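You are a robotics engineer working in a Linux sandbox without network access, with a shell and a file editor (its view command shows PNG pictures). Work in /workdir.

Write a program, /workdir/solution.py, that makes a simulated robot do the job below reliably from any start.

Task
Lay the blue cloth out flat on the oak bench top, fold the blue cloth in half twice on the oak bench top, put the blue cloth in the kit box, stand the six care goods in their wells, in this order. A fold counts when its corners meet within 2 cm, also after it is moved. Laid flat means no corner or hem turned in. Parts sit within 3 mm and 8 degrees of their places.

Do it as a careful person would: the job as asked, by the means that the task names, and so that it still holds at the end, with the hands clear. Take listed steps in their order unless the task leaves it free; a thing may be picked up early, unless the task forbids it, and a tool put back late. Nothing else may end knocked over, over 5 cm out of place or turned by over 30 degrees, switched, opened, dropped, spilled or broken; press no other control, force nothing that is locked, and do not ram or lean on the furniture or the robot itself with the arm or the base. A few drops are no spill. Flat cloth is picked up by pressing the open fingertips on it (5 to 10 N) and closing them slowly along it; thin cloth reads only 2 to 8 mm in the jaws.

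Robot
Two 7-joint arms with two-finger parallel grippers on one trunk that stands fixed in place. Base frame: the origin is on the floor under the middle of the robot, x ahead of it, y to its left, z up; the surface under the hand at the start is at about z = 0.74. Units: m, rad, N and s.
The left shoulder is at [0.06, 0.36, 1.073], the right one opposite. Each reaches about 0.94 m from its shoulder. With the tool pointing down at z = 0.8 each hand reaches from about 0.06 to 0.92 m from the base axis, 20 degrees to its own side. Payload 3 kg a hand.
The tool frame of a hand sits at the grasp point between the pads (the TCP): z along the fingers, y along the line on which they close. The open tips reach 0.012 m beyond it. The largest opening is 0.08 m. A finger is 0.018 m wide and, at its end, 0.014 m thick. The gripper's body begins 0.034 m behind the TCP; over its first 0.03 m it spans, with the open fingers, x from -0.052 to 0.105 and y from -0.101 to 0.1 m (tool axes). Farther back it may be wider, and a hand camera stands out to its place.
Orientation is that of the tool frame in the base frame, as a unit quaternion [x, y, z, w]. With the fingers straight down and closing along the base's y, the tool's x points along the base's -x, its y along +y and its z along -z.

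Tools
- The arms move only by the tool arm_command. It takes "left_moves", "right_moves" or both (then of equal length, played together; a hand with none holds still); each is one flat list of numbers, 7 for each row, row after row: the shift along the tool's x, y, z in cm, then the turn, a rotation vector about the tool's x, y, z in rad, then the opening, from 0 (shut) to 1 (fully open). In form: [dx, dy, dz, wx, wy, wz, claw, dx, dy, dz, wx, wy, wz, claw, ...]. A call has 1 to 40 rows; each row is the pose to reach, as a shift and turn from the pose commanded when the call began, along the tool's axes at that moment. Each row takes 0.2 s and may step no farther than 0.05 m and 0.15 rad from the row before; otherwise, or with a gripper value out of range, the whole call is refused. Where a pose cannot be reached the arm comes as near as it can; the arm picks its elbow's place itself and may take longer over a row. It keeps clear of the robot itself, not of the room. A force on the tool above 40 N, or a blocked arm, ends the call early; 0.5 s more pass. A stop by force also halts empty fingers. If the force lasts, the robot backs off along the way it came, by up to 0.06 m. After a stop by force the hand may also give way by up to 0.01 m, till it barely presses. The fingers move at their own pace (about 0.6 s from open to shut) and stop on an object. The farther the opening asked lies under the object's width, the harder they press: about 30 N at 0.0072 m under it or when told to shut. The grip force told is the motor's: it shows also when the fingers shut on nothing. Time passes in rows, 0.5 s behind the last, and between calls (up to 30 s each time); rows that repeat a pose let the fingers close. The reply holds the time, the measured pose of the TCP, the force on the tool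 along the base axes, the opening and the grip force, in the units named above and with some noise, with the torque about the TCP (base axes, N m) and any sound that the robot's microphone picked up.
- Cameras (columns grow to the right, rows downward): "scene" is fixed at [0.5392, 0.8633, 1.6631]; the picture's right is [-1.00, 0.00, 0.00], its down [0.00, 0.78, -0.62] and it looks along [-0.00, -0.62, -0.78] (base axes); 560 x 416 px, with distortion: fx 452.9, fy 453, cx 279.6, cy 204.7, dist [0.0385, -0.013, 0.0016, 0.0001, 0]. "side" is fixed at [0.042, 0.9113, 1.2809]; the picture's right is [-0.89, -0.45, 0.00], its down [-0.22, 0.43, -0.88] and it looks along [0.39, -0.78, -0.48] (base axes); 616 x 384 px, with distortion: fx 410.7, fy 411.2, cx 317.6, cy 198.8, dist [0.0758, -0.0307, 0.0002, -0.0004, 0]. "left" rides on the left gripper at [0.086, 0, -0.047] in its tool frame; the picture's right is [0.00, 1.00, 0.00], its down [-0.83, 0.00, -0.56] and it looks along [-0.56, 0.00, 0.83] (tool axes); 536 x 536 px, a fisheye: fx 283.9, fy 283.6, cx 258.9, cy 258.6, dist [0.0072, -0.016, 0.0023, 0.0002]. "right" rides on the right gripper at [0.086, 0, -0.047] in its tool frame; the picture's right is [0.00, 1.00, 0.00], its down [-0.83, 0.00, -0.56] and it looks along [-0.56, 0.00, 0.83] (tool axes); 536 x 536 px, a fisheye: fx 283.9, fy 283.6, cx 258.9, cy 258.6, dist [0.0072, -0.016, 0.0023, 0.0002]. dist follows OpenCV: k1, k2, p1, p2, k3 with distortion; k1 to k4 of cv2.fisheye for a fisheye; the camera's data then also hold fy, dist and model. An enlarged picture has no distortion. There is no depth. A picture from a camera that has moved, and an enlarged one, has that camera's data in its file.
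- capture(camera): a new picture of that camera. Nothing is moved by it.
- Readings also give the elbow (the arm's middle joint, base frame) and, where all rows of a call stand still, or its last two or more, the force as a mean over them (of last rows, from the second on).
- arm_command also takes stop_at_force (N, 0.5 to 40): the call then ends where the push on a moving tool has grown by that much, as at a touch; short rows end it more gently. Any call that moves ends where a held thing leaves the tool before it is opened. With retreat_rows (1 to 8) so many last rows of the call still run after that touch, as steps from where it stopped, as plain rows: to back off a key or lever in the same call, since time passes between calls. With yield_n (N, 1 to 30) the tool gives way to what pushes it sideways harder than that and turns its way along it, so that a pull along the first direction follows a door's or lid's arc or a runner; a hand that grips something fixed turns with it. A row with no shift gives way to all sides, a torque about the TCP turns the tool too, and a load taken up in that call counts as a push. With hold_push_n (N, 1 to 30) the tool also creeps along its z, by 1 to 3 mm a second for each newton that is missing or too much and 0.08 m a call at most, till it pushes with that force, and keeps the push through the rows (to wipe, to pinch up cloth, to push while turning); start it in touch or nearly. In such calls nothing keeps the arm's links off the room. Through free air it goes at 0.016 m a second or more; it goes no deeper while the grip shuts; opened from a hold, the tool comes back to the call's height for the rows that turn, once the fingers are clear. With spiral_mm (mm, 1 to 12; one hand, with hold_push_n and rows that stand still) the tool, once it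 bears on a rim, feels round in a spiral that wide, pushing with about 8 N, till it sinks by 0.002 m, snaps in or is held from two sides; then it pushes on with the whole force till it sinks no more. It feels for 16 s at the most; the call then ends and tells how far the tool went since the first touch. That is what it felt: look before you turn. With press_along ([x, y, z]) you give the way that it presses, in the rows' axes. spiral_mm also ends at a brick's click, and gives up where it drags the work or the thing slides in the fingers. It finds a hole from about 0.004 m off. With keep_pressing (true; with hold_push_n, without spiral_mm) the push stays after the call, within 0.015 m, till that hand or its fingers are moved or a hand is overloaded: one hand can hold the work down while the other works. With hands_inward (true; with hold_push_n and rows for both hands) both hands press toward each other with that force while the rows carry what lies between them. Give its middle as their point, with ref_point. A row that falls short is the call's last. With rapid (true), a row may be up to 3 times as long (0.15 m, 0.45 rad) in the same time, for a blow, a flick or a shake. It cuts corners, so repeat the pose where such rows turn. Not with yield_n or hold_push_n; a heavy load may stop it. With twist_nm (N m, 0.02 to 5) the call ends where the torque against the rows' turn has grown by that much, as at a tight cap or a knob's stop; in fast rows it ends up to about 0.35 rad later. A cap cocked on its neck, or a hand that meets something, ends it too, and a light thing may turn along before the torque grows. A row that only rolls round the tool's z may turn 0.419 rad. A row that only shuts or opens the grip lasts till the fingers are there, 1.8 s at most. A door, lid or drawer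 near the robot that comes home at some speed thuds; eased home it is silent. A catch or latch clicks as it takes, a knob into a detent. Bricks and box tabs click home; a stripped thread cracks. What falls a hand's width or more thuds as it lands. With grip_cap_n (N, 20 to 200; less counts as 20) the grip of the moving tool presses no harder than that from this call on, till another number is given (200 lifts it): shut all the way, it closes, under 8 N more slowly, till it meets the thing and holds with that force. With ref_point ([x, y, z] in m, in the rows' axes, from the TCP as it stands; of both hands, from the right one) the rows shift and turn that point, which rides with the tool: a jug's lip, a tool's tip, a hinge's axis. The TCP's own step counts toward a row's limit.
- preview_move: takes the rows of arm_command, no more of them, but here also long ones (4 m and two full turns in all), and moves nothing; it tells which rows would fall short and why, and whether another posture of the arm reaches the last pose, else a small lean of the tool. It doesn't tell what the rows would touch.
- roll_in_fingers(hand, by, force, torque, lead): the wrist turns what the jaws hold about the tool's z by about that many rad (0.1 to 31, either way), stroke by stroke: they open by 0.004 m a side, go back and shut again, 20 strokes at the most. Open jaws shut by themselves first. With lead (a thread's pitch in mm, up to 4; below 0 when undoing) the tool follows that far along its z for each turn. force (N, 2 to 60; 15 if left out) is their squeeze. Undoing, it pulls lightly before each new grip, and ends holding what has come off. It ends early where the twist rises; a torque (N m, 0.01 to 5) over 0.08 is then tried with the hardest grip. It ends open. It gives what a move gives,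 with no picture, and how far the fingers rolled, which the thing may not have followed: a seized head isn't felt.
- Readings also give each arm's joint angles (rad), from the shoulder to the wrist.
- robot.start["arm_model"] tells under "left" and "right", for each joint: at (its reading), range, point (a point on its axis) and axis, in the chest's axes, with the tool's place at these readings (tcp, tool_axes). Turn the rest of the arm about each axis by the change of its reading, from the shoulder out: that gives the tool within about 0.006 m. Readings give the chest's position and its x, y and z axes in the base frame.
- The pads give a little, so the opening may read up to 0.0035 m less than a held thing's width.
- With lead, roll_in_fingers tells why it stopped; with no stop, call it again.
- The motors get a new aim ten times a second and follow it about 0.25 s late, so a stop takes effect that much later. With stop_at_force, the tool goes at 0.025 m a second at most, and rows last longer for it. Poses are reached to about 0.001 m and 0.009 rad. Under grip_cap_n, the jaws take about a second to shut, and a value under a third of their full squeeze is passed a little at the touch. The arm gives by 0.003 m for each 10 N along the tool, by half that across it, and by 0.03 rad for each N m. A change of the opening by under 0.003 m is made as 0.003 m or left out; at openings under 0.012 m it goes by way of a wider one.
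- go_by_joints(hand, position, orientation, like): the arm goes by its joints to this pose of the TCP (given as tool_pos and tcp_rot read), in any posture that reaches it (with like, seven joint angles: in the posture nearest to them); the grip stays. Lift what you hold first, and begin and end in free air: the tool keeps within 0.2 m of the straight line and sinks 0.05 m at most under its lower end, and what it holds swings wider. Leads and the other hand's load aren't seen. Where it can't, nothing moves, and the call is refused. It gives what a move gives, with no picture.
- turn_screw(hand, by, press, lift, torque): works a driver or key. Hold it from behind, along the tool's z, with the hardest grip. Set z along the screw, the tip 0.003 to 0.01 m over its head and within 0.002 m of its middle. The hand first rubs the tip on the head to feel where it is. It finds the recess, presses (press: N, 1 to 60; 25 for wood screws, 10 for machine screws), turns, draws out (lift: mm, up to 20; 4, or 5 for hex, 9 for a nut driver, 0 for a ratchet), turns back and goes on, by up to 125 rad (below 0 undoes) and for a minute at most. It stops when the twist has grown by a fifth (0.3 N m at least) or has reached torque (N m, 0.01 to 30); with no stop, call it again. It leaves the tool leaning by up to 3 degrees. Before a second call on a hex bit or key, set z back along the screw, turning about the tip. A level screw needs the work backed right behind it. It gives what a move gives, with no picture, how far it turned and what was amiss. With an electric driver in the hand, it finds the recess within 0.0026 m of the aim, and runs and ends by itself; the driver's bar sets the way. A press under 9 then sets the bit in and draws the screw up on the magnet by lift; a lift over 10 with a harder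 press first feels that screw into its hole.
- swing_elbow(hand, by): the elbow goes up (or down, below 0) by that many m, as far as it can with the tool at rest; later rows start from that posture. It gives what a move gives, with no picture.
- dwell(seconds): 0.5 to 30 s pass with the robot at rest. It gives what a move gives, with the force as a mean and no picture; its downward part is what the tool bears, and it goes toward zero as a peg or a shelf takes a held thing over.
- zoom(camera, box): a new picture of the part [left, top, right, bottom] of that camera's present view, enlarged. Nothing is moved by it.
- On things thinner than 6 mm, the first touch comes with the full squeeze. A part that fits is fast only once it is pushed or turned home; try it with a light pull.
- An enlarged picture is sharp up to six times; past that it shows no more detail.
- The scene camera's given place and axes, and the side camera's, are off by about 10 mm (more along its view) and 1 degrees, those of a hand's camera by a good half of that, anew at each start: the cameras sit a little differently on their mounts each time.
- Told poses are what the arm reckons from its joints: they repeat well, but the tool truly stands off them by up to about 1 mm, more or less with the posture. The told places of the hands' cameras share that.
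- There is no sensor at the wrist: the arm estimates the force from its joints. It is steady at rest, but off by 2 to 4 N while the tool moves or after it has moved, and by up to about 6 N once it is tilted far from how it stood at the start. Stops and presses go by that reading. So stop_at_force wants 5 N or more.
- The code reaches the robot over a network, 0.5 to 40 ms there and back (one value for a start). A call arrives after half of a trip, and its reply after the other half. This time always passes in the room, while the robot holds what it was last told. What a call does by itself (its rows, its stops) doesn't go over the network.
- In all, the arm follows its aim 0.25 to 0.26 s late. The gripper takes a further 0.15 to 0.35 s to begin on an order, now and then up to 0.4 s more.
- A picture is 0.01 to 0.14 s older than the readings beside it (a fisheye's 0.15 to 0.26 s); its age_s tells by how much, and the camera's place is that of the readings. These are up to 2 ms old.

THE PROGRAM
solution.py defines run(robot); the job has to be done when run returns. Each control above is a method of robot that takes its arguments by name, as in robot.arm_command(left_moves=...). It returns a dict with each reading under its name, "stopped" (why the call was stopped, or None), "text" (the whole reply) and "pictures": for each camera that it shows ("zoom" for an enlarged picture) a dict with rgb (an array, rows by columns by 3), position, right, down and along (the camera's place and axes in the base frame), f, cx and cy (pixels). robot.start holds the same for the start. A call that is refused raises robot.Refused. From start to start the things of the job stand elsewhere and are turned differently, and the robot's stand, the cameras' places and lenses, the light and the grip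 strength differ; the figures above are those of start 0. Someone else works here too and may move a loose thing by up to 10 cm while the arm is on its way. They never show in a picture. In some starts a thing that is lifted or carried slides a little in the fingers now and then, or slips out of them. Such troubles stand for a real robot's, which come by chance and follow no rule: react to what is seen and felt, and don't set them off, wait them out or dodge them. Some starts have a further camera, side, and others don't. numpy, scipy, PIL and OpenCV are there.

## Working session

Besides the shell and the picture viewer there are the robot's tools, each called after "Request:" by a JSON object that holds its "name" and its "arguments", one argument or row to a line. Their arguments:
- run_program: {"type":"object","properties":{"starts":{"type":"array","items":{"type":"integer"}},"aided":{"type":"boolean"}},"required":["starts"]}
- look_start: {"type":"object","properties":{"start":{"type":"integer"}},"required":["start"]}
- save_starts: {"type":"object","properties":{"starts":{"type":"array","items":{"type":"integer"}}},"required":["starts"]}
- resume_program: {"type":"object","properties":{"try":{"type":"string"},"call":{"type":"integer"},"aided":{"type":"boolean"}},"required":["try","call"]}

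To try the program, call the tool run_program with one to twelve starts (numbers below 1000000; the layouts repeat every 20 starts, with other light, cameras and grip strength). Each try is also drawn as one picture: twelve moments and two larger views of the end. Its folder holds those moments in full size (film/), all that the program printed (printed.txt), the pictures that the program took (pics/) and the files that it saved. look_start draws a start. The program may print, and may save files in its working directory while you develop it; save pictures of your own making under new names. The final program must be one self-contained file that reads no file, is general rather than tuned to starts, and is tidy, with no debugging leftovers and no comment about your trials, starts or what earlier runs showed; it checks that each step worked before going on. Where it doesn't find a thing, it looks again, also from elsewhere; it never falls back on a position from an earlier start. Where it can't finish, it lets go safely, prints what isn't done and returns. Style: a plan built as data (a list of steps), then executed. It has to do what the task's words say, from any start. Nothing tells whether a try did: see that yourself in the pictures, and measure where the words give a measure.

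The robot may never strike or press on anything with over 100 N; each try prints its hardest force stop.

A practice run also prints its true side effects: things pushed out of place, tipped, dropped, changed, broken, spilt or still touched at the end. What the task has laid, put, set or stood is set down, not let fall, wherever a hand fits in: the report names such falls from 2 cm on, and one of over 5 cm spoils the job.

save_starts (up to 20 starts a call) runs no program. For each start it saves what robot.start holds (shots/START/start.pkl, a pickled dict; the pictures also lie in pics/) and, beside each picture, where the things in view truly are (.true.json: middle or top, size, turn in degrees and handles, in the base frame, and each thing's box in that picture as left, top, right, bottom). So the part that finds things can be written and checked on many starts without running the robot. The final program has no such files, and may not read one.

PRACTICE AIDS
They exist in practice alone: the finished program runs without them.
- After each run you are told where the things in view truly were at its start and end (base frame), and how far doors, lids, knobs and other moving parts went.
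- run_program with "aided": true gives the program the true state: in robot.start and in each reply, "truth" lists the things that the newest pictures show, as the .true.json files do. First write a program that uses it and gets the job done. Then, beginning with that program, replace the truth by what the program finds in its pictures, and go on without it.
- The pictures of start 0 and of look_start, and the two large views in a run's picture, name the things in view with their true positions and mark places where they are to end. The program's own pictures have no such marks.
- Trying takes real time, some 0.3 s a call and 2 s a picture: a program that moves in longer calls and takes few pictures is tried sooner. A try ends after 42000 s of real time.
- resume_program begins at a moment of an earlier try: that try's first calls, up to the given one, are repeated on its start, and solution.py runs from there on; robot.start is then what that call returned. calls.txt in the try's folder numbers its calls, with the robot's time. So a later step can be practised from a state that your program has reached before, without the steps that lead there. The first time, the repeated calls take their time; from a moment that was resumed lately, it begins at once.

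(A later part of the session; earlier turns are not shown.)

```bash
cd /workdir; ls; wc -l src/*.py; cat src/g_cloth.py
```

```text
build.sh
cam.py
dev
kin.py
lg.sh
lint.py
m1.txt
m2.txt
mock.py
mock2.py
mounts6.pkl
off.py
pics
queue.txt
r.sh
runs
sh2.py
sheet.py
shots
solution.py
src
src_037
src_053
src_old
start0
sumrun.sh
sumstarts.py
t1.py
t10.py
t11.py
t12.py
t13.py
t14.py
t15.py
t16.py
t17.py
t18.py
t19.py
t2.py
t20.py
t21.py
t22.py
t23.py
t24.py
t25.py
t26.py
t27.py
t28.py
t29.py
t3.py
t30.py
t31.py
t32.py
t33.py
t34.py
t35.py
t36.py
t37.py
t38.py
t39.py
t4.py
t40.py
t41.py
t42.py
t43.py
t44.py
t45.py
t46.py
t47.py
t48.py
t5.py
t6.py
t7.py
t8.py
t9.py
v
  388 src/a_core.py
   63 src/b_bench.py
  220 src/c_find.py
  123 src/d_shape.py
  191 src/e_room.py
  324 src/f_goods.py
  418 src/g_cloth.py
   59 src/h_plan.py
 1786 total


# ---------------------------------------------------------------- handling the cloth

TOUCH_Z = BENCH_Z + TIP + 0.006     # of the TCP, just short of pressing on the cloth
SKIM_Z = BENCH_Z + TIP + 0.0032     # the fingertips just clear one layer
PIN_Z = BENCH_Z + TIP - 0.001       # they hold it down with about 8 N
PINCH_GAP = 0.044
SWINGS = (0, -0.4, 0.4, -0.8, 0.8)


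class Cloth:
    """Looks at the cloth, pinches it and lets it go."""

    def __init__(self, arms, room):
        self.arms, self.room = arms, room
        self.shape = None
        self.shunned = []           # hands and places at which a pinch has just failed

    def outline_in(self, view, grain=0.001):
        room = self.room
        low, high = room.edges[[0, 2]] + 0.003, room.edges[[1, 3]] - 0.003
        plan = view.plan(low, high, BENCH_Z + 0.002, grain)
        blue = ((warmth(plan) < -0.02) & (plan[..., 1] > plan[..., 0])).astype(np.uint8)
        box = room.bay + turned([(-0.11, -0.11), (-0.11, 0.11), (0.22, 0.11), (0.22, -0.11)], room.box_heading())
        in_box = cv2.fillConvexPoly(np.zeros_like(blue), np.int32((box - low)[:, ::-1] / grain), 1)
        blue &= (in_box == 0) | (plan[..., 1] > 1.28 * plan[..., 0] + 3)
        found = outlines(cv2.morphologyEx(blue, cv2.MORPH_OPEN, np.ones((3, 3))), low, grain)
        outline, area = max(found, key=lambda f: f[1], default=(None, 0.0))
        return Shape(outline) if area > 0.004 else None

    def aside(self, hand):
        """Where a hand waits while the other one works on the cloth."""
        return Pose(0.58, self.room.work[1] + 0.44 * SIDE[hand], 0.96, -SIDE[hand] * np.pi / 2)

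    def see(self, around=None):
        """Finds the cloth's outline from above; looks from elsewhere if it is not under the camera."""
        work = self.room.work
        if around is None:
            around = work if self.shape else work + [0, 0.15]
        for shift in ((0, 0), (0, 0.25), (0, -0.25), (0.15, 0.1), (-0.1, 0.1)):
            above = {h: view_pose(h, around - [0, 0.02 * SIDE[h]], -SIDE[h] * np.pi / 2, 0.38, 0.45) for h in HANDS}
            hand, other = sorted(HANDS, key=lambda h: norm(camera_place(above[h])[:2] - around) + 0.015 * SIDE[h])
            self.shape = self.outline_in(self.arms.look_from(hand, {other: self.aside(other), hand: above[hand]}))
            if self.shape and norm(self.shape.middle - around) < 0.13:
                return self.shape
            around = self.shape.middle if self.shape else work + shift
        raise Trouble("the cloth is not to be seen")

    def pinch_poses(self, hand, xy, ridge, gap, swings=(0,)):
        """Poses that pinch up a ridge of about this heading at xy, the plainest first, with their cost."""
        middle, options = middle_yaw(hand, xy), []
        cramped = 4 * max(0.42 - norm(xy - SHOULDER[hand][:2]), 0.0)
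        shunned = any(h == hand and norm(xy - place) < 0.01 for h, place in self.shunned)
        for flip, swing, pitch in product((0, np.pi), swings, (0, -0.15, 0.15, -0.3, 0.3, 0.45)):
            pose = pitched(xy, TOUCH_Z, wrap(ridge + flip + swing, middle), pitch, gap)
            if in_reach(hand, pose) and self.room.clearance(pose) > 0.004 and not shunned:
                options.append((cramped + 0.5 * abs(swing) + abs(pitch) + 0.03 * abs(pose.yaw - middle), pose))
        return sorted(options)

    def pinch_one(self, hand, *spot):
        options = self.pinch_poses(hand, *spot)
        if not options:
            raise Trouble(f"the {hand} hand cannot reach the cloth")
        return {hand: options[0][1]}

    def pinch_pair(self, spots, swings=(0,), turn=0.0):
        """The cost of poses for both hands that leave room between the arms, and the poses (None if there are none)."""
        options = [[(cost, pose, arm_balls(hand, pose)) for cost, pose in self.pinch_poses(hand, *spot, swings)
                    if abs(pose.yaw + turn - middle_yaw(hand, self.room.work + [0, 0.12 * SIDE[hand]])) < 2.3]
                   for hand, spot in zip(HANDS, spots)]
        for left, right in sorted(product(*options), key=lambda pair: pair[0][0] + pair[1][0]):
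            if room_between(left[2], right[2]) > 0.029:
                return left[0] + right[0], dict(left=left[1], right=right[1])
        return np.inf, None

    def come_down(self, poses):
        """Brings the fingertips to just over the cloth, two hands from outside; an idle hand steps aside."""
        if not poses:
            raise Trouble("the hands cannot both reach the cloth")
        arms = self.arms
        self.shunned += [(h, xy_of(p)) for h, p in poses.items()]
        ways = {h: arms.route(h, self.aside(h)) for h in HANDS}
        for hand, pose in poses.items():
            outside, above = (within_reach(hand, shifted(pose, by, 0.09)) for by in (apart(poses, hand), (0, 0)))
            ways[hand] = arms.route(hand, outside._replace(z=CLEAR_Z)) + [above, pose._replace(z=pose.z + 0.012)]
        arms.go(ways)
        arms.go({h: [p] for h, p in poses.items()}, step=0.012)

    def pinch(self, poses, drifts=None, force=9):
        """Presses the open fingertips on the cloth and shuts them slowly, drifting so that no hem is strained."""
        arms = self.arms
        self.come_down(poses)
        arms.move({h: [shifted(p, drifts[h] * k if drifts else (0, 0))._replace(gap=p.gap * (1 - k))
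                       for k in np.linspace(0, 1, 9)] for h, p in poses.items()}, lead=3, rest=6, hold_push_n=force)
        self.lift(poses, 0.03)
        self.check_hold(poses)

    def gather(self, poses):
        """Pushes up an arch of cloth and shuts the fingers on it once they are off the bench, so that it stays upright."""
        arms = self.arms
        self.come_down(poses)
        arms.move({h: [p] for h, p in poses.items()}, rest=5, hold_push_n=20)
        arms.move({h: [p._replace(z=arms.pose(h).z, gap=gap) for gap in np.linspace(p.gap, 0.028, 4)]
                   for h, p in poses.items()}, lead=2, rest=5, hold_push_n=20)
        self.lift(poses, 0.016, step=0.006, rest=1)
        arms.set_gap(poses, 0.0)
        self.check_hold(poses)

    def lift(self, hands, height, **options):
        self.arms.move({h: [shifted(self.arms.pose(h), (0, 0), height)] for h in hands}, **options)

    def check_hold(self, hands):
        if min(map(self.arms.gap, hands)) < 0.0007:
            raise Trouble("the cloth is not in the fingers")
        self.shunned = []

    def press_and_slide(self, slides, gap):
        """Presses on the cloth while the hands slide and the fingers open; eases off slowly, or it would snap back."""
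        arms = self.arms
        poses = {h: arms.pose(h) for h in slides}
        arms.move({h: [shifted(p, slides[h] * k)._replace(gap=p.gap + (gap - p.gap) * k) for k in np.linspace(0, 1, 6)]
                   for h, p in poses.items()}, lead=3, rest=2, hold_push_n=6)
        self.lift(slides, 0.0035, step=0.0006)
        self.rise(slides)
        self.shunned = []

    def rise(self, hands):
        poses = {h: self.arms.pose(h) for h in hands}
        self.arms.go({h: [within_reach(h, shifted(p, by, dz)) for by, dz in (((0, 0), 0.05), (apart(poses, h), 0.09))]
                      for h, p in poses.items()}, step=0.025)

    def carry(self, poses, stations, width=None):
        """The ways of one hand, or of two as a pair, through stations (middle, height over the bench, turn so far)."""
        ways = {hand: [] for hand in poses}
        for (middle, height, turn), (hand, pose) in product(stations, poses.items()):
            offset = xy_of(pose) - middle_of(poses)
            xy = middle + turned(offset * width / 2 / norm(offset) if width else offset, turn)
            moved = Pose(*xy, BENCH_Z + height, pose.yaw + turn, *turned(pose[4:6], turn), 0.0)
            ways[hand].append(within_reach(hand, moved))
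        return ways

    def let_go(self):
        """Lowers the cloth if it hangs from a hand, opens the fingers and takes the hands away."""
        arms = self.arms
        holding = [h for h in HANDS if arms.asked_gap[h] == 0 and arms.gap(h) > 0.0007]
        if holding:
            arms.move({h: [within_reach(h, arms.pose(h)._replace(z=min(arms.pose(h).z, BENCH_Z + 0.05)))] for h in holding})
            arms.set_gap(holding, 0.04)
        arms.part_hands()


def middle_of(poses):
    return np.mean([xy_of(pose) for pose in poses.values()], axis=0)


def apart(poses, hand):
    """A step away from the other hand, if there is one: the longer, the closer they are."""
    offset = xy_of(poses[hand]) - middle_of(poses)
    return (len(poses) - 1) * np.clip(0.15 - norm(offset), 0.02, 0.09) * unit(heading(offset))


# ---------------------------------------------------------------- spreading the cloth

class Spreader:
    """Works on the cloth until it lies flat."""

    def __init__(self, cloth):
        self.cloth, self.arms, self.room = cloth, cloth.arms, cloth.room
        self.begin()

    def begin(self):
        self.held = []              # the places at which the cloth was last let go
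        self.over = False           # whether it was turned over then, which leaves the held hem turned in
        self.strokes = []           # their directions, since then
        self.brushed = []           # the tips that were brushed, since then
        self.flap_lays = 0          # how many times in a row a corner has stayed turned in
        self.largest = 0.0          # the share of its area that has shown at best
        self.stalls = 0             # how often in a row that has not grown

    def spread(self, rounds=70):
        self.begin()
        for _ in range(rounds):
            try:
                shape = self.cloth.see()
                if shape.is_flat():
                    return
                flaps = sorted(shape.flaps(), key=self.times_brushed)
                if flaps and self.times_brushed(flaps[0]) < 2 and len(self.brushed) < 5:
                    self.brush(flaps[0])
                elif shape.is_nearly_square() and not flaps and not self.over and len(self.strokes) < 4:
                    self.smooth(shape)
                else:
                    self.rehang(shape)
            except Trouble as trouble:
                print("while spreading the cloth:", trouble)
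                self.cloth.let_go()
        raise Trouble("the cloth does not lie flat")

    def times_brushed(self, tip):
        return sum(norm(tip.xy - xy) < 0.07 for xy in self.brushed)

    def rehang(self, shape):
        """Hangs the cloth by two corners and lays it down; where that has not helped, it takes other holds."""
        self.stalls = 0 if shape.share > self.largest + 0.04 else self.stalls + 1
        self.largest, self.strokes, self.brushed = max(self.largest, shape.share), [], []
        if shape.lies_open():
            self.flap_lays = self.flap_lays + 1 if shape.flaps() else 0
        over = bool(shape.flaps()) and self.flap_lays % 2 == 0 and not self.over
        doubled = shape.share < 0.65
        stuck = self.stalls >= (4 if shape.share < 0.7 else 9)
        dislike = 3.0 if self.over else 0.9 + 0.25 * max(self.stalls - 1, 0) if self.stalls > doubled else 0.0
        poses = not stuck and self.best_pair(shape, dislike, deep=doubled and self.stalls % 2)
        if poses:
            self.stretch_and_lay(shape, poses, over)
            self.held, self.over = [xy_of(self.arms.pose(hand)) for hand in HANDS], over
        else:
            self.begin()
            self.tow(shape, aloft=stuck)

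    def best_pair(self, shape, dislike, deep):
        """The poses for the two vertices that are most worth holding, or None; the last holds count less by `dislike`."""
        pairs = [(pair_merit(shape, a, b) - dislike * sum(norm(v.xy - xy) < 0.08 for v in (a, b) for xy in self.held), a, b)
                 for a, b in permutations(shape.vertices, 2)
                 if norm(a.xy - b.xy) > 0.13 and abs(wrap(heading(a.xy - b.xy) - np.pi / 2)) < 1.62]
        best = (max((pair[0] for pair in pairs), default=0) - 1.5 - dislike * len(self.held), None)
        for merit, a, b in sorted(pairs, key=lambda pair: -pair[0]):
            if merit < best[0]:
                break
            spots = [spot_at(a, b, deep), spot_at(b, a, deep)]
            turn = wrap(np.pi / 2 - heading(spots[0][0] - spots[1][0]))
            cost, poses = self.cloth.pinch_pair(spots, SWINGS, turn)
            best = max(best, (merit - 0.8 * cost - 0.25 * abs(turn), poses), key=lambda option: option[0])
        return best[1]

    def tow(self, shape, aloft):
        """Drags the cloth to the work square; from the box's side, or if it is there already, it goes through the air."""
        cloth, work = self.cloth, self.room.work
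        way = work - shape.middle
        hand = "right" if way[1] > 0.12 else "left"
        aloft = aloft or hand == "right" or norm(way) < 0.05
        ahead = shape.points[np.argmax((shape.points - shape.middle) @ way
                                       - 3 * np.abs(cross(shape.points - shape.middle, way)))]
        xy = shape.middle + (0.6 if aloft or shape.share > 0.4 else 0.1) * (ahead - shape.middle)
        poses = cloth.pinch_one(hand, xy, heading(way), 0.05, (0, -0.5, 0.5, -1.0, 1.0))
        cloth.pinch(poses)
        if aloft:
            stations = [(xy, 0.30, 0), (work + [0.13, 0], 0.28, 0), (work - [0.11, 0], 0.03, 0)]
        else:
            stations = [(xy + way, 0.045, 0), (xy + way, 0.03, 0)]
        self.arms.go(cloth.carry(poses, stations), within=0.04)
        self.arms.set_gap([hand], 0.05)

    def stretch_and_lay(self, shape, poses, over):
        """Hangs the cloth from both hands, draws it taut and lays it down behind them, the other way up if `over`."""
        arms, cloth = self.arms, self.cloth
        across = xy_of(poses["left"]) - xy_of(poses["right"])
        turn = wrap(np.pi / 2 - heading(across))
        way = np.array([np.sign(cross(across, shape.middle - middle_of(poses))) * (-1 if over else 1), 0])
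        give = {h: SIDE[h] * PINCH_GAP / 2 * abs(cross(unit(p.yaw), across)) / norm(across) for h, p in poses.items()}
        cloth.pinch(poses, {h: -give[h] * across / norm(across) * (norm(across) > 0.2) for h in HANDS})
        middle, end = middle_of(poses), self.room.work + way * (CLOTH_SIDE / 2 - (0.03 if over else 0.052))
        start = np.minimum(end - 0.33 * way + [0, 0.02], 0.80)
        arms.go(cloth.carry(poses, [(middle + (start - middle) * k ** 2, 0.10 + 0.21 * k ** 0.5, turn * k)
                                    for k in np.linspace(0.1, 1, 5)], arms.span()), within=0.04)
        arms.move(cloth.carry(poses, [(start, 0.31, turn)], 0.35), step=0.005, stop_at_force=6)
        width = arms.span() - 0.005
        end[1] += max(0.0, width - 0.27) * 0.7
        slope = ((0, 0.29), (0.35, 0.235), (1, 0.028), (1, 0.028 if over else TOUCH_Z - BENCH_Z))
        arms.go(cloth.carry(poses, [(start + (end - start) * k, height, turn) for k, height in slope], width), step=0.035)
        if over:
            arms.set_gap(HANDS, PINCH_GAP)
            cloth.rise(HANDS)
        else:
            cloth.press_and_slide({h: 0.6 * PINCH_GAP * way + [0, give[h]] for h in HANDS}, PINCH_GAP)

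    def on_line(self, places, way):
        """Shut fingers just over two places on a line: the poses, and the hands in the order of the places."""
        hands = HANDS if places[0][1] > places[1][1] else HANDS[::-1]
        poses = self.cloth.pinch_pair([(places[hands.index(h)], heading(way), 0.0) for h in HANDS], SWINGS)[1]
        self.cloth.come_down(poses)
        return poses, hands

    def brush(self, tip):
        """Holds the cloth down with one hand while the other brushes a turned-in corner outward, lower the second time."""
        z = SKIM_Z - 0.0017 * self.times_brushed(tip)
        self.brushed.append(tip.xy)
        start = tip.xy - (2 * tip.short + 0.022) * tip.outward
        poses, (brush, pin) = self.on_line([start, start - 0.19 * tip.outward], tip.outward)
        ways = {pin: [poses[pin]._replace(z=PIN_Z)],
                brush: [poses[brush], poses[brush]._replace(z=z + 0.001),
                        *(shifted(poses[brush], reach * tip.outward)._replace(z=z) for reach in (0.012, 2 * tip.short + 0.034))]}
        self.arms.move(ways, step=0.008)
        self.cloth.rise(poses)
        self.cloth.shunned = []

    def smooth(self, shape):
        """Strokes two opposite tips outward, presses them down and draws their diagonal straight."""
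        def need(ends):
            across = ends[0].xy - ends[1].xy
            return -norm(across) - 0.008 * sum(abs(across @ way) > 0.3 for way in self.strokes)

        ends = max((shape.corners[i::2] for i in (0, 1)), key=need)
        way = unit(heading(ends[0].xy - ends[1].xy))
        self.strokes.append(way)
        poses, hands = self.on_line([ends[0].xy - 0.055 * way, ends[1].xy + 0.055 * way], way)
        outward = dict(zip(hands, (way, -way)))
        self.arms.go({h: [shifted(p, reach * outward[h], -0.002) for reach in (0, 0.032)] for h, p in poses.items()}, step=0.008)
        slack = CLOTH_SIDE * np.sqrt(2) - norm(ends[0].xy - ends[1].xy)
        self.cloth.press_and_slide({h: outward[h] * np.clip(slack / 2 + 0.002, 0.003, 0.04) for h in HANDS}, 0.0)


def spot_at(vertex, other, deep):
    """Where to pinch a vertex, the heading of the ridge, and the opening: along its hem, or a sharp vertex's bisector."""
    if deep or vertex.angle < 1.2:
        return vertex.xy + (0.055 if deep else 0.035) * unit(vertex.inward), vertex.inward, PINCH_GAP
    leg = leg_towards(vertex, other)
    along = 0.017 + max(0.055 / np.tan(vertex.angle), 0.0)
    return vertex.xy + turned((along, 0.033 * np.sign(wrap(vertex.inward - leg))), leg), leg, PINCH_GAP


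# ---------------------------------------------------------------- folding the cloth and putting it away

SCOOP_GAP = 0.034
SCOOP_DEPTH = 0.022             # of the finger that stands on the pack, from the pack's edge
TO_THE_RIGHT = np.array([0.0, -1.0])


def scoop_spot(shape, facing):
    """Where open fingers stand astride the pack's edge that faces this way, and that edge's own outward direction."""
    a, b = sorted((corner.xy for corner in shape.corners), key=lambda xy: xy @ facing)[2:]
    middle, way = (a + b) / 2, unit(wrap(heading(a - b) + np.pi / 2, heading(facing), np.pi))
    edge = shape.points[np.abs(cross(shape.points - middle, way)) < 0.01]
    return middle + way * (((edge - middle) @ way).max() - SCOOP_DEPTH + SCOOP_GAP / 2), way


class Folder:
    """Folds the flat cloth twice and draws it into the box."""

    def __init__(self, cloth):
        self.cloth, self.arms, self.room = cloth, cloth.arms, cloth.room

    def hang_and_lay(self, poses, lifts, turn, end, way, sweep, height):
        """Lifts the cloth by a fold until both halves hang, and lays them down together, the fold leading."""
        arms, cloth = self.arms, self.cloth
        start = end - way * sweep
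        arms.go(cloth.carry(poses, [*lifts, (start, 0.17, turn)]), step=0.025, rest=2)
        cloth.check_hold(poses)
        arms.go(cloth.carry(poses, [(start, height, turn), (end - 0.13 * way, 0.105, turn),
                                    (end - 0.015 * way, 0.03, turn), (end, 0.021, turn)]), step=0.025)

    def fold_first(self):
        """Pinches the middle line near both hems and lays the halves down towards the robot."""
        arms, cloth, work, way = self.arms, self.cloth, self.room.work, unit(np.pi)
        centre, lines = cloth.shape.middle_lines()
        line = max(lines, key=lambda line: abs(line[1]))
        line = line * np.sign(line[1]) * (1 - PINCH_GAP / norm(line))
        poses = cloth.pinch_pair([(centre + SIDE[h] * line / 2, heading(line), PINCH_GAP) for h in HANDS])[1]
        cloth.pinch(poses)
        self.hang_and_lay(poses, [(centre, 0.17, 0)], np.pi / 2 - heading(line), work + 0.085 * way, way, 0.26, 0.15)
        arms.set_gap(poses, 0.03)
        arms.go({h: [within_reach(h, shifted(arms.pose(h), way * 0.03, 0.02))] for h in poses}, step=0.02)
        cloth.rise(poses)
        if not cloth.see(work).is_oblong(CLOTH_SIDE / 2, CLOTH_SIDE, 0.012):
            raise Trouble("the halves do not lie on each other")

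    def lay_pack(self, poses, lifts, turn, sweep):
        """Lays what the left hand holds down beside the box, the fold towards it, and looks at it."""
        cloth, bay = self.cloth, self.room.bay
        end = np.array([bay[0], max(bay[1] + BAY_SIDE / 2 + 0.08, 0.0)])
        self.hang_and_lay(poses, lifts, turn, end, TO_THE_RIGHT, sweep, 0.16)
        self.arms.set_gap(poses, 0.02)
        cloth.rise(poses)
        if not cloth.see(end - 0.06 * TO_THE_RIGHT).is_oblong(CLOTH_SIDE / 2, CLOTH_SIDE / 2, 0.022):
            raise Trouble("the quarters do not lie on each other")

    def fold_second(self):
        """Gathers both plies at the middle of the oblong and lays its halves down together."""
        cloth = self.cloth
        centre, lines = cloth.shape.middle_lines()
        ridge = wrap(heading(min(lines, key=norm)), 0, np.pi)
        poses = cloth.pinch_one("left", centre, ridge, FULL_GAP)
        cloth.gather(poses)
        self.lay_pack(poses, [(centre, 0.17, 0)], -ridge, 0.29)

    def scoop(self, hand, pose, way):
        poses = {hand: shifted(pose, (0, 0), 0.004)}
        self.cloth.pinch(poses, {hand: -way * SCOOP_GAP / 2}, force=6)
        return poses

    def stow(self):
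        """Scoops up the pack's fold with the right hand and draws the pack over the rim into the box."""
        arms, cloth, room = self.arms, self.cloth, self.room
        room.look_at_box()
        into = unit(room.box_heading())
        xy, way = scoop_spot(cloth.shape, into)
        turn = wrap(heading(into) - heading(way))
        stations = [(xy + 0.015 * way, 0.055, 0)] + [
            (room.bay + into * along, height, turn)
            for along, height in ((-0.11, 0.067), (-0.02, 0.067), (0.045, 0.028), (0.062, 0.023))]
        options = [(min(room.goods_clearance(p) for p in cloth.carry({"right": pose}, stations)["right"]), cost, pose)
                   for cost, pose in cloth.pinch_poses("right", xy, heading(way) + np.pi / 2, SCOOP_GAP)]
        if not options:
            raise Trouble("the right hand cannot reach the pack")
        poses = self.scoop("right", min(options, key=lambda option: option[1] - 50 * min(option[0], 0.015))[2], way)
        arms.go(cloth.carry(poses, stations), step=0.02)
        arms.set_gap(poses, 0.024)
        cloth.rise(poses)
        room.look_at_box()
        self.check_stowed()

    def check_stowed(self, within=0.012):
        room = self.room
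        shape = self.cloth.see(room.bay)
        if np.abs(turned(shape.points - room.bay, -room.box_heading())).max() > BAY_SIDE / 2:
            raise Trouble("the cloth is not inside the box")
        if not shape.is_oblong(CLOTH_SIDE / 2, CLOTH_SIDE / 2, within):
            raise Trouble("the cloth has not stayed folded")
```

```bash
cd /workdir; cat src/a_core.py src/b_bench.py
```

```text
"""Spread a cloth, fold it twice, put it in the kit box and stand six care goods in their wells."""
from collections import Counter, namedtuple
from contextlib import suppress
from functools import partial
from itertools import chain, permutations, product

import cv2
import numpy as np
from scipy.optimize import least_squares, minimize
from scipy.spatial.transform import Rotation

HANDS = ("left", "right")
SHOULDER = {"left": np.array([0.06, 0.36, 1.073]), "right": np.array([0.06, -0.36, 1.073])}
SIDE = {"left": 1, "right": -1}
UPPER_ARM, FOREARM = 0.3266, 0.3928
ELBOW_KINKS = (0.2554, 0.2116)  # how far these two stand off the arm's line when the joints read 0
BENCH_Z = 0.74
TIP = 0.012                     # the fingertips reach this far beyond the TCP
FULL_GAP = 0.08
CLEAR_Z = 0.90                  # a TCP this high passes over everything on the bench
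CAMERA_ON_TOOL = np.array([0.086, 0.0, -0.047])

# yaw: the way the hand's camera faces; lean: the way the fingers point (rad); gap: jaw opening
Pose = namedtuple("Pose", "x y z yaw lean_x lean_y gap", defaults=(0.0, 0.0, 0.0, FULL_GAP))


class Trouble(Exception):
    """A motion or a step did not come out as planned."""


# ---------------------------------------------------------------- geometry

def unit(angle):
    return np.array([np.cos(angle), np.sin(angle)])


def heading(v):
    return float(np.arctan2(v[1], v[0]))


def norm(v):
    return np.linalg.norm(v, axis=-1)


def wrap(angle, centre=0.0, period=2 * np.pi):
    return (angle - centre + period / 2) % period - period / 2 + centre


def turned(v, angle):
    return np.asarray(v) @ np.array([unit(angle), unit(angle + np.pi / 2)])


def at_height(xy, z):
    xy = np.asarray(xy, float)
    return np.concatenate([xy, np.broadcast_to(z, xy.shape[:-1])[..., None]], -1)


def xy_of(pose):
    return np.array(pose[:2])


def shifted(pose, by, dz=0.0):
    return pose._replace(x=pose.x + by[0], y=pose.y + by[1], z=pose.z + dz)


def rotation_of(pose):
    return (Rotation.from_rotvec([pose.lean_y, -pose.lean_x, 0])
            * Rotation.from_euler("z", pose.yaw) * Rotation.from_quat([0, 1, 0, 0]))


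def middle_yaw(hand, xy):
    """The yaw at which the last joint is in the middle of its range."""
    return heading(np.asarray(xy) - SHOULDER[hand][:2]) - SIDE[hand] * np.pi / 4


def wrist_of(hand, pose):
    """From the shoulder to the wrist, with the elbow up."""
    along = rotation_of(pose).apply([0, 0, 1])
    flange = np.array(pose[:3]) - 0.21 * along - SHOULDER[hand]
    outward = at_height(unit(heading(flange)), 0.0)
    outward -= along * (outward @ along)
    return flange - 0.088 * outward / norm(outward)


def posture(hand, pose):
    """The joint angles for a pose, with the elbow over the line from the shoulder to the hand; rough if it leans aside."""
    def angle(a, b, opposite):
        return np.arccos(np.clip((a * a + b * b - opposite ** 2) / (2 * a * b), -1, 1))

    wrist, outward = wrist_of(hand, pose), heading(xy_of(pose) - SHOULDER[hand][:2])
    shoulder = np.arctan2(wrist[:2] @ unit(outward), wrist[2]) - angle(UPPER_ARM, norm(wrist), FOREARM) - ELBOW_KINKS[0]
    elbow = np.pi - angle(UPPER_ARM, FOREARM, norm(wrist)) + sum(ELBOW_KINKS)
    return [-SIDE[hand] * outward, shoulder, 0, elbow, 0, np.pi - shoulder - elbow - unit(outward) @ pose[4:6],
            SIDE[hand] * (pose.yaw - outward)]


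def in_reach(hand, pose):
    return (0.222 < norm(wrist_of(hand, pose)) < 0.70 and abs(pose.yaw - middle_yaw(hand, pose[:2])) < 2.65
            and posture(hand, pose)[5] > -0.55)


def within_reach(hand, pose):
    """The pose, leant towards or away from the shoulder as little as it takes to reach it."""
    outward = unit(heading(xy_of(pose) - SHOULDER[hand][:2]))
    for lean in sorted(np.arange(-0.7, 0.9, 0.05), key=abs):
        leant = pose._replace(lean_x=pose.lean_x + lean * outward[0], lean_y=pose.lean_y + lean * outward[1])
        if 0.235 < norm(wrist_of(hand, leant)) < 0.69:
            return leant
    return pose


def arm_balls(hand, pose):
    """Balls that cover a hand and its forearm, as rows of x, y, z and radius."""
    on_tool = np.array([(0, y, -0.065, 0.04) for y in np.linspace(-0.07, 0.07, 5)]
                       + [(x, 0, -0.055, 0.027) for x in (-0.028, 0.05, 0.085)]
                       + [(0, 0, z, 0.055) for z in (-0.13, -0.17, -0.21, -0.25)])
    wrist = wrist_of(hand, pose)
    sag = np.sqrt(max(0.365 ** 2 - norm(wrist / 2) ** 2, 0.0))
    forearm = SHOULDER[hand] + np.linspace(wrist, 0.45 * wrist + [0, 0, sag], 8)
    return np.vstack([np.c_[rotation_of(pose).apply(on_tool[:, :3]) + pose[:3], on_tool[:, 3]],
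                      at_height(forearm, 0.075)])


def room_between(a, b):
    """The least room between two sets of balls."""
    return (norm(a[:, None, :3] - b[:, :3]) - a[:, 3:] - b[:, 3]).min()


def pitched(xy, z, yaw, pitch, gap=FULL_GAP):
    """A pose whose fingers lean about the line on which they close; above 0 away from the camera."""
    return Pose(*xy, z, yaw, *(pitch * unit(yaw)), gap)


def pitch_of(pose):
    return float(unit(pose.yaw) @ pose[4:6])


def hand_points(pose):
    """Points over the underside of a hand: fingers, body and camera."""
    fingers = [(x, side * (pose.gap / 2 + t * thick), z) for x in (-0.009, 0.009) for side in (-1, 1)
               for t in (0, 0.5, 1) for z, thick in ((TIP, 0.014), (-0.008, 0.014), (-0.022, 0.026))]
    body = list(product(np.linspace(-0.033, 0.033, 5), np.linspace(-0.103, 0.103, 14), [-0.034]))
    stalks = list(product([-0.052, 0.066, 0.085, 0.105], [-0.025, 0, 0.025], [-0.034]))
    wrist = [(*(0.06 * unit(a)), -0.12) for a in np.arange(8) * np.pi / 4]
    return rotation_of(pose).apply(fingers + body + stalks + wrist) + pose[:3]


def clearance(pose, posts, walls):
    """The least room between a hand and the walls or upright posts (rows of x, y, radius, top)."""
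    points = hand_points(pose)
    room = np.maximum(norm(points[:, None, :2] - posts[:, :2]) - posts[:, 2], points[:, 2:] - posts[:, 3])
    return min(room.min(initial=1.0), walls[0] - points[:, 0].max(), points[:, 1].min() - walls[1],
               points[:, 2].min(where=np.arange(len(points)) >= 36, initial=1.0) - BENCH_Z)


def camera_place(pose):
    return rotation_of(pose).apply(CAMERA_ON_TOOL) + pose[:3]


def view_pose(hand, xy, yaw, height, lean=0.3):
    """The pose that puts the hand's camera at this height as nearly over xy as it gets, looking nearly straight down."""
    pose = pitched((0, 0), 0, yaw, -lean)
    x, y, z = at_height(xy, BENCH_Z + height) - camera_place(pose)
    pose = pose._replace(x=x, y=y, z=z)
    outward = unit(heading(xy_of(pose) - SHOULDER[hand][:2]))
    nearby = (shifted(pose, by * outward) for by in sorted(np.arange(-0.7, 0.3, 0.01), key=abs))
    return next((near for near in nearby if 0.25 < norm(wrist_of(hand, near)) < 0.67), pose)


# ---------------------------------------------------------------- cameras

OAK = np.array([190.0, 155.0, 110.0])


def balanced(rgb):
    """The picture, smoothed a little and scaled so that the bench top has its usual colour."""
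    image = cv2.GaussianBlur(np.asarray(rgb, np.float32), (0, 0), 0.7)
    r, g, b = np.moveaxis(image, -1, 0)
    oak = (r > 50) & (r > g) & (g > 1.08 * b) & (r > 1.25 * b)
    gain = OAK / np.median(image[oak], axis=0) if oak.sum() > 500 else 1.0
    return (image * gain).astype(np.float32)


def warmth(colour):
    """About 0.26 on oak, near 0 on grey things, below 0 on blue ones."""
    return (colour[..., 0] - colour[..., 2]) / (colour[..., 0] + colour[..., 2] + 10)


def largest_blob(mask):
    _, labels, stats, _ = cv2.connectedComponentsWithStats(mask.astype(np.uint8))
    return labels == 1 + np.argmax(stats[1:, cv2.CC_STAT_AREA]) if len(stats) > 1 else labels > 0


def outlines(mask, low, grain):
    """The outer outlines of a plan's mask, as places, with their areas."""
    found = cv2.findContours(mask.astype(np.uint8), cv2.RETR_EXTERNAL, cv2.CHAIN_APPROX_NONE)[0]
    return [(c[:, 0, ::-1] * grain + low, cv2.contourArea(c) * grain ** 2) for c in found]


class View:
    """A picture of a hand's fisheye camera, with the means to go between pixels and places."""

    def __init__(self, picture, mount=np.zeros(6)):
        self.picture = picture
        self.colour = balanced(picture["rgb"])
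        self.hsv = cv2.cvtColor(self.colour, cv2.COLOR_RGB2HSV)
        self.focal = np.array([picture["f"], picture.get("fy", picture["f"])])
        self.centre = np.array([picture["cx"], picture["cy"]])
        self.lens = np.r_[picture["dist"][::-1], 1.0]
        self.remount(mount)

    def remount(self, mount):
        """Corrects the told camera place by a shift and a turn, both in the camera's axes."""
        told = np.array([self.picture[k] for k in ("right", "down", "along")], float).T
        self.origin = np.array(self.picture["position"], float) + told @ mount[:3]
        self.axes = told @ Rotation.from_rotvec(mount[3:]).as_matrix()

    def pixels(self, points):
        d = (np.asarray(points, float) - self.origin) @ self.axes
        r = np.maximum(norm(d[..., :2]), 1e-9)
        angle = np.minimum(np.arctan2(r, d[..., 2]), 1.5)
        bent = angle * np.polyval(self.lens, angle ** 2)
        return self.centre + self.focal * d[..., :2] * (bent / r)[..., None]

    def rays(self, pixels):
        d = (np.asarray(pixels, float) - self.centre) / self.focal
        bent = np.maximum(norm(d), 1e-9)
        angle = bent
        for _ in range(5):
            angle = bent / np.polyval(self.lens, angle ** 2)
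        return at_height(d * (np.sin(angle) / bent)[..., None], np.cos(angle)) @ self.axes.T

    def places(self, pixels, z):
        """Where the rays of these pixels meet the level plane at height z."""
        rays = self.rays(pixels)
        return self.origin[:2] + rays[..., :2] * (z - self.origin[2]) / np.minimum(rays[..., 2:], -1e-3)

    def sample(self, image, points):
        """The values of an image-sized array at a two-dimensional array of points."""
        uv = self.pixels(points).astype(np.float32)
        return cv2.remap(image, uv[..., 0], uv[..., 1], cv2.INTER_LINEAR)

    def plan(self, low, high, z, grain):
        """The level plane at height z seen from above: cell [i, j] lies at low + grain * (i, j)."""
        grid = np.meshgrid(*(np.arange(a, b, grain) for a, b in zip(low, high)), indexing="ij")
        return self.sample(self.colour, at_height(np.stack(grid, -1), z))


# ---------------------------------------------------------------- arms

class Arms:
    """Moves the hands through poses given in the base frame and keeps the latest readings."""

    def __init__(self, robot):
        self.robot = robot
        self.readings = dict(robot.start)
        self.asked_gap = {h: FULL_GAP if self.gap(h) > FULL_GAP / 2 else 0.0 for h in HANDS}
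        self.mount = {h: np.zeros(6) for h in HANDS}
        self.walls = (np.inf, -np.inf)          # x of the wall ahead, y of the wall on the right

    def call(self, control, **arguments):
        try:
            reply = getattr(self.robot, control)(**arguments)
        except self.robot.Refused as refusal:
            raise Trouble(f"{control} was refused: {refusal}")
        self.readings.update(reply)
        return reply

    def gap(self, hand):
        return float(self.readings[hand + "_opening"])

    def force(self, hand):
        return np.array(self.readings[hand + "_force"], float)

    def pose(self, hand):
        position = self.readings[hand + "_tool_pos"]
        rotation = Rotation.from_quat(self.readings[hand + "_tcp_rot"])
        along = rotation.apply([0, 0, 1])
        lean = unit(heading(along)) * np.arctan2(norm(along[:2]), -along[2])
        upright = Rotation.from_rotvec([-lean[1], lean[0], 0]) * rotation
        yaw = wrap(heading(upright.apply([-1, 0, 0])), middle_yaw(hand, position[:2]))
        return Pose(*position, yaw, *lean, self.asked_gap[hand])

    def span(self):
        return norm(xy_of(self.pose("left")) - xy_of(self.pose("right")))

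    def look(self, hand):
        return View(self.call("capture", camera=hand)["pictures"][hand], self.mount[hand])

    def rows(self, hand, poses):
        now = self.pose(hand)
        back = rotation_of(now).inv()
        return [round(float(v), 5) for p in poses
                for v in (*back.apply(np.subtract(p[:3], now[:3])) * 100,
                          *(back * rotation_of(p)).as_rotvec(), np.clip(p.gap / FULL_GAP, 0, 1))]

    def move(self, ways, step=0.045, lead=0, rest=0, **options):
        """Takes each hand through its list of poses, together. Returns why it stopped, or None."""
        last = {h: self.pose(h) for h in ways}
        paths = {h: [last[h]] * lead for h in ways}
        for i in range(max(map(len, ways.values()))):
            goal = {h: way[min(i, len(way) - 1)] for h, way in ways.items()}
            change = {h: np.subtract(goal[h], last[h]) for h in ways}
            count = int(np.ceil(max(max(norm(c[:3]) / step, norm(c[3:6]) / 0.13) for c in change.values())))
            if count == 0 and (i == 0 or any(c[6] for c in change.values())):
                count = 1
            for h in ways:
                paths[h] += [Pose(*(last[h] + change[h] * (k + 1) / count))._replace(gap=goal[h].gap)
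                             for k in range(count)]
            last = goal
        paths = {h: path + path[-1:] * rest for h, path in paths.items()}
        rows = 40 if all(np.ptp([p.yaw for p in path]) < 2.6 for path in paths.values()) else 20
        for i in range(0, max(map(len, paths.values())), rows):
            part = {h: path[i:i + rows] for h, path in paths.items()}
            reply = self.call("arm_command", **{h + "_moves": self.rows(h, part[h]) for h in ways}, **options)
            self.asked_gap.update({h: part[h][-1].gap for h in ways})
            if reply["stopped"]:
                return reply["stopped"]
        return None

    def go(self, ways, within=0.015, **options):
        """Like move, but the hands have to arrive."""
        stopped = self.move(ways, **options)
        if stopped:
            raise Trouble(f"stopped on the way: {stopped}")
        for hand, way in ways.items():
            miss = np.subtract(self.pose(hand), way[-1])
            if norm(miss[:3]) > within or norm(miss[3:6]) > 10 * within:
                raise Trouble(f"the {hand} hand fell short")

    def route(self, hand, goal):
        """Up, off the walls, round the shoulder rather than past it, and down to the goal."""
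        def inside(pose):
            return pose._replace(x=min(pose.x, self.walls[0] - 0.14), y=max(pose.y, self.walls[1] + 0.14))

        start, end = (p._replace(z=max(p.z, CLEAR_Z)) for p in (self.pose(hand), goal))
        half = Pose(*np.add(inside(start), inside(end)) / 2)._replace(gap=goal.gap)
        out = [xy_of(p) - SHOULDER[hand][:2] for p in (half, start, end)]
        detour = max(0.0, min(0.36, (norm(out[1]) + norm(out[2])) / 2) - norm(out[0]))
        return [start, inside(start), shifted(half, unit(heading(out[0])) * detour), inside(end), end, goal]

    def travel(self, goals, **options):
        self.go({h: self.route(h, goal) for h, goal in goals.items()}, **options)

    def reach(self, goal, **options):
        """Takes the right hand there. Beside the wall it turns first, by its joints: turning on the way swings the elbow out."""
        start, inside = self.route("right", goal)[:2]
        turn = goal.yaw - middle_yaw("right", goal[:2]) - inside.yaw + middle_yaw("right", inside[:2])
        if self.has_strayed("right") or abs(turn) > 0.6 and self.walls[1] > SHOULDER["right"][1] - 0.3:
            inside = inside._replace(z=max(inside.z, CLEAR_Z + 0.04))
            self.go({"right": [start, inside]}, **options)
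            self.by_joints("right", inside._replace(yaw=inside.yaw + turn))
        self.travel({"right": goal}, **options)

    def has_strayed(self, hand):
        """Whether the elbow is off to one side."""
        return abs(self.readings[hand + "_joint angles"][2]) > 0.45

    def by_joints(self, hand, pose):
        with suppress(Trouble):
            self.call("go_by_joints", hand=hand, position=[float(v) for v in pose[:3]],
                      orientation=rotation_of(pose).as_quat().tolist(), like=[float(v) for v in posture(hand, pose)])

    def look_from(self, hand, poses):
        """A picture of this hand's camera, once the hands are at about these poses, high over the bench."""
        self.travel(poses, within=0.06, rest=1)
        view = self.look(hand)
        for moved in filter(self.has_strayed, poses):
            self.by_joints(moved, self.pose(moved))
        return view

    def park_left(self):
        if norm(np.subtract(self.pose("left"), parked("left"))[:4]) > 0.05:
            self.travel({"left": parked("left")}, within=0.06)

    def part_hands(self):
        """Moves the hands up and away from each other, as far as they will go."""
        across = unit(heading(xy_of(self.pose("left")) - xy_of(self.pose("right")))) + [0, 1]
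        for hand in HANDS * 2:
            self.move({hand: [shifted(self.pose(hand), 0.02 * SIDE[hand] * across, 0.03)]})

    def set_gap(self, hands, gap, **options):
        self.move({h: [self.pose(h)._replace(gap=gap)] for h in hands}, **options)


def parked(hand):
    return Pose(0.56, 0.38 * SIDE[hand], 1.02)


# ---------------------------------------------------------------- the bench, and the cameras' mounts

OUTWARD = np.array([[-1.0, 0.0], [1.0, 0.0], [0.0, -1.0], [0.0, 1.0]])     # near, far, right, left edge


def rough_edges(views):
    """How far the oak top extends along each outward direction."""
    extents = []
    for view in views:
        rows, columns = np.nonzero(largest_blob(warmth(view.colour) > 0.16))
        if len(rows) > 2000:
            places = view.places(np.c_[columns, rows], BENCH_Z)
            places = places[norm(places - view.origin[:2]) < 0.7]
            extents.append(np.percentile(places @ OUTWARD.T, 99.9, axis=0))
    if len(extents) < 4:
        raise Trouble("the bench top is not in view")
    return np.sort(extents, axis=0)[-2]


def edge_pixels(view, edges, k):
    """Pixels that lie on one edge of the bench top."""
    out, along = OUTWARD[k], OUTWARD[3 if k < 2 else 1]
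    low, high = (-edges[2], edges[3]) if k < 2 else (-edges[0], edges[1])
    across = edges[k] + np.arange(-0.04, 0.04, 0.0005)
    points = np.arange(low + 0.02, high - 0.02, 0.005)[:, None, None] * along + across[:, None] * out
    strip = view.sample(view.colour, at_height(points, BENCH_Z))
    drop = -cv2.Sobel(cv2.GaussianBlur(strip[..., 0] - strip[..., 2], (0, 0), 2), -1, 1, 0)
    at = 20 + np.argmax(drop[:, 20:-20], axis=1)
    line = np.arange(len(at))
    pixels = view.pixels(at_height(points[line, at], BENCH_Z))
    near = norm(points[line, at] - view.origin[:2]) < 2.2 * (view.origin[2] - BENCH_Z)
    good = ((warmth(strip[line, at - 16]) > 0.18) & (warmth(strip[line, at + 16]) < 0.12)
            & (norm(pixels - view.centre) < 0.53 * len(view.colour)) & near
            & (pixels.min(1) > 8) & (pixels.max(1) < len(view.colour) - 8)
            & (view.origin[:2] @ out < edges[k] - 0.02))
    return pixels[good]


def calibrate(views):
    """The error of each hand camera's mount, and the bench's edges, from views at several yaws."""
    edges = rough_edges([v for hand in HANDS for v in views[hand]])
    seen = [(view, k, edge_pixels(view, edges, k)) for hand in HANDS for view in views[hand] for k in range(4)]

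    def misses(x):
        for hand, mount in zip(HANDS, x[:12].reshape(2, 6)):
            for view in views[hand]:
                view.remount(mount)
        outward = OUTWARD @ np.array([unit(x[16]), unit(x[16] + np.pi / 2)])
        off = [x[:12] / 0.01]
        for view, k, pixels in seen:
            normal = at_height(outward[k] * (view.origin[2] - BENCH_Z), x[12 + k] - view.origin[:2] @ outward[k])
            off.append(view.rays(pixels) @ normal * view.focal[0] / norm(normal))
        return np.concatenate(off)

    x = start = np.r_[np.zeros(12), edges, 0.0]
    for tolerance in (6.0, 1.5, 0.5):
        x = least_squares(misses, x, bounds=(start - 0.05, start + 0.05), loss="cauchy", f_scale=tolerance,
                          x_scale=0.01).x
    if np.median(np.abs(misses(x))) > 1.0:
        raise Trouble("the bench's edges do not agree between the views")
    return dict(zip(HANDS, x[:12].reshape(2, 6))), x[12:16] * [-1, 1, -1, 1]
```

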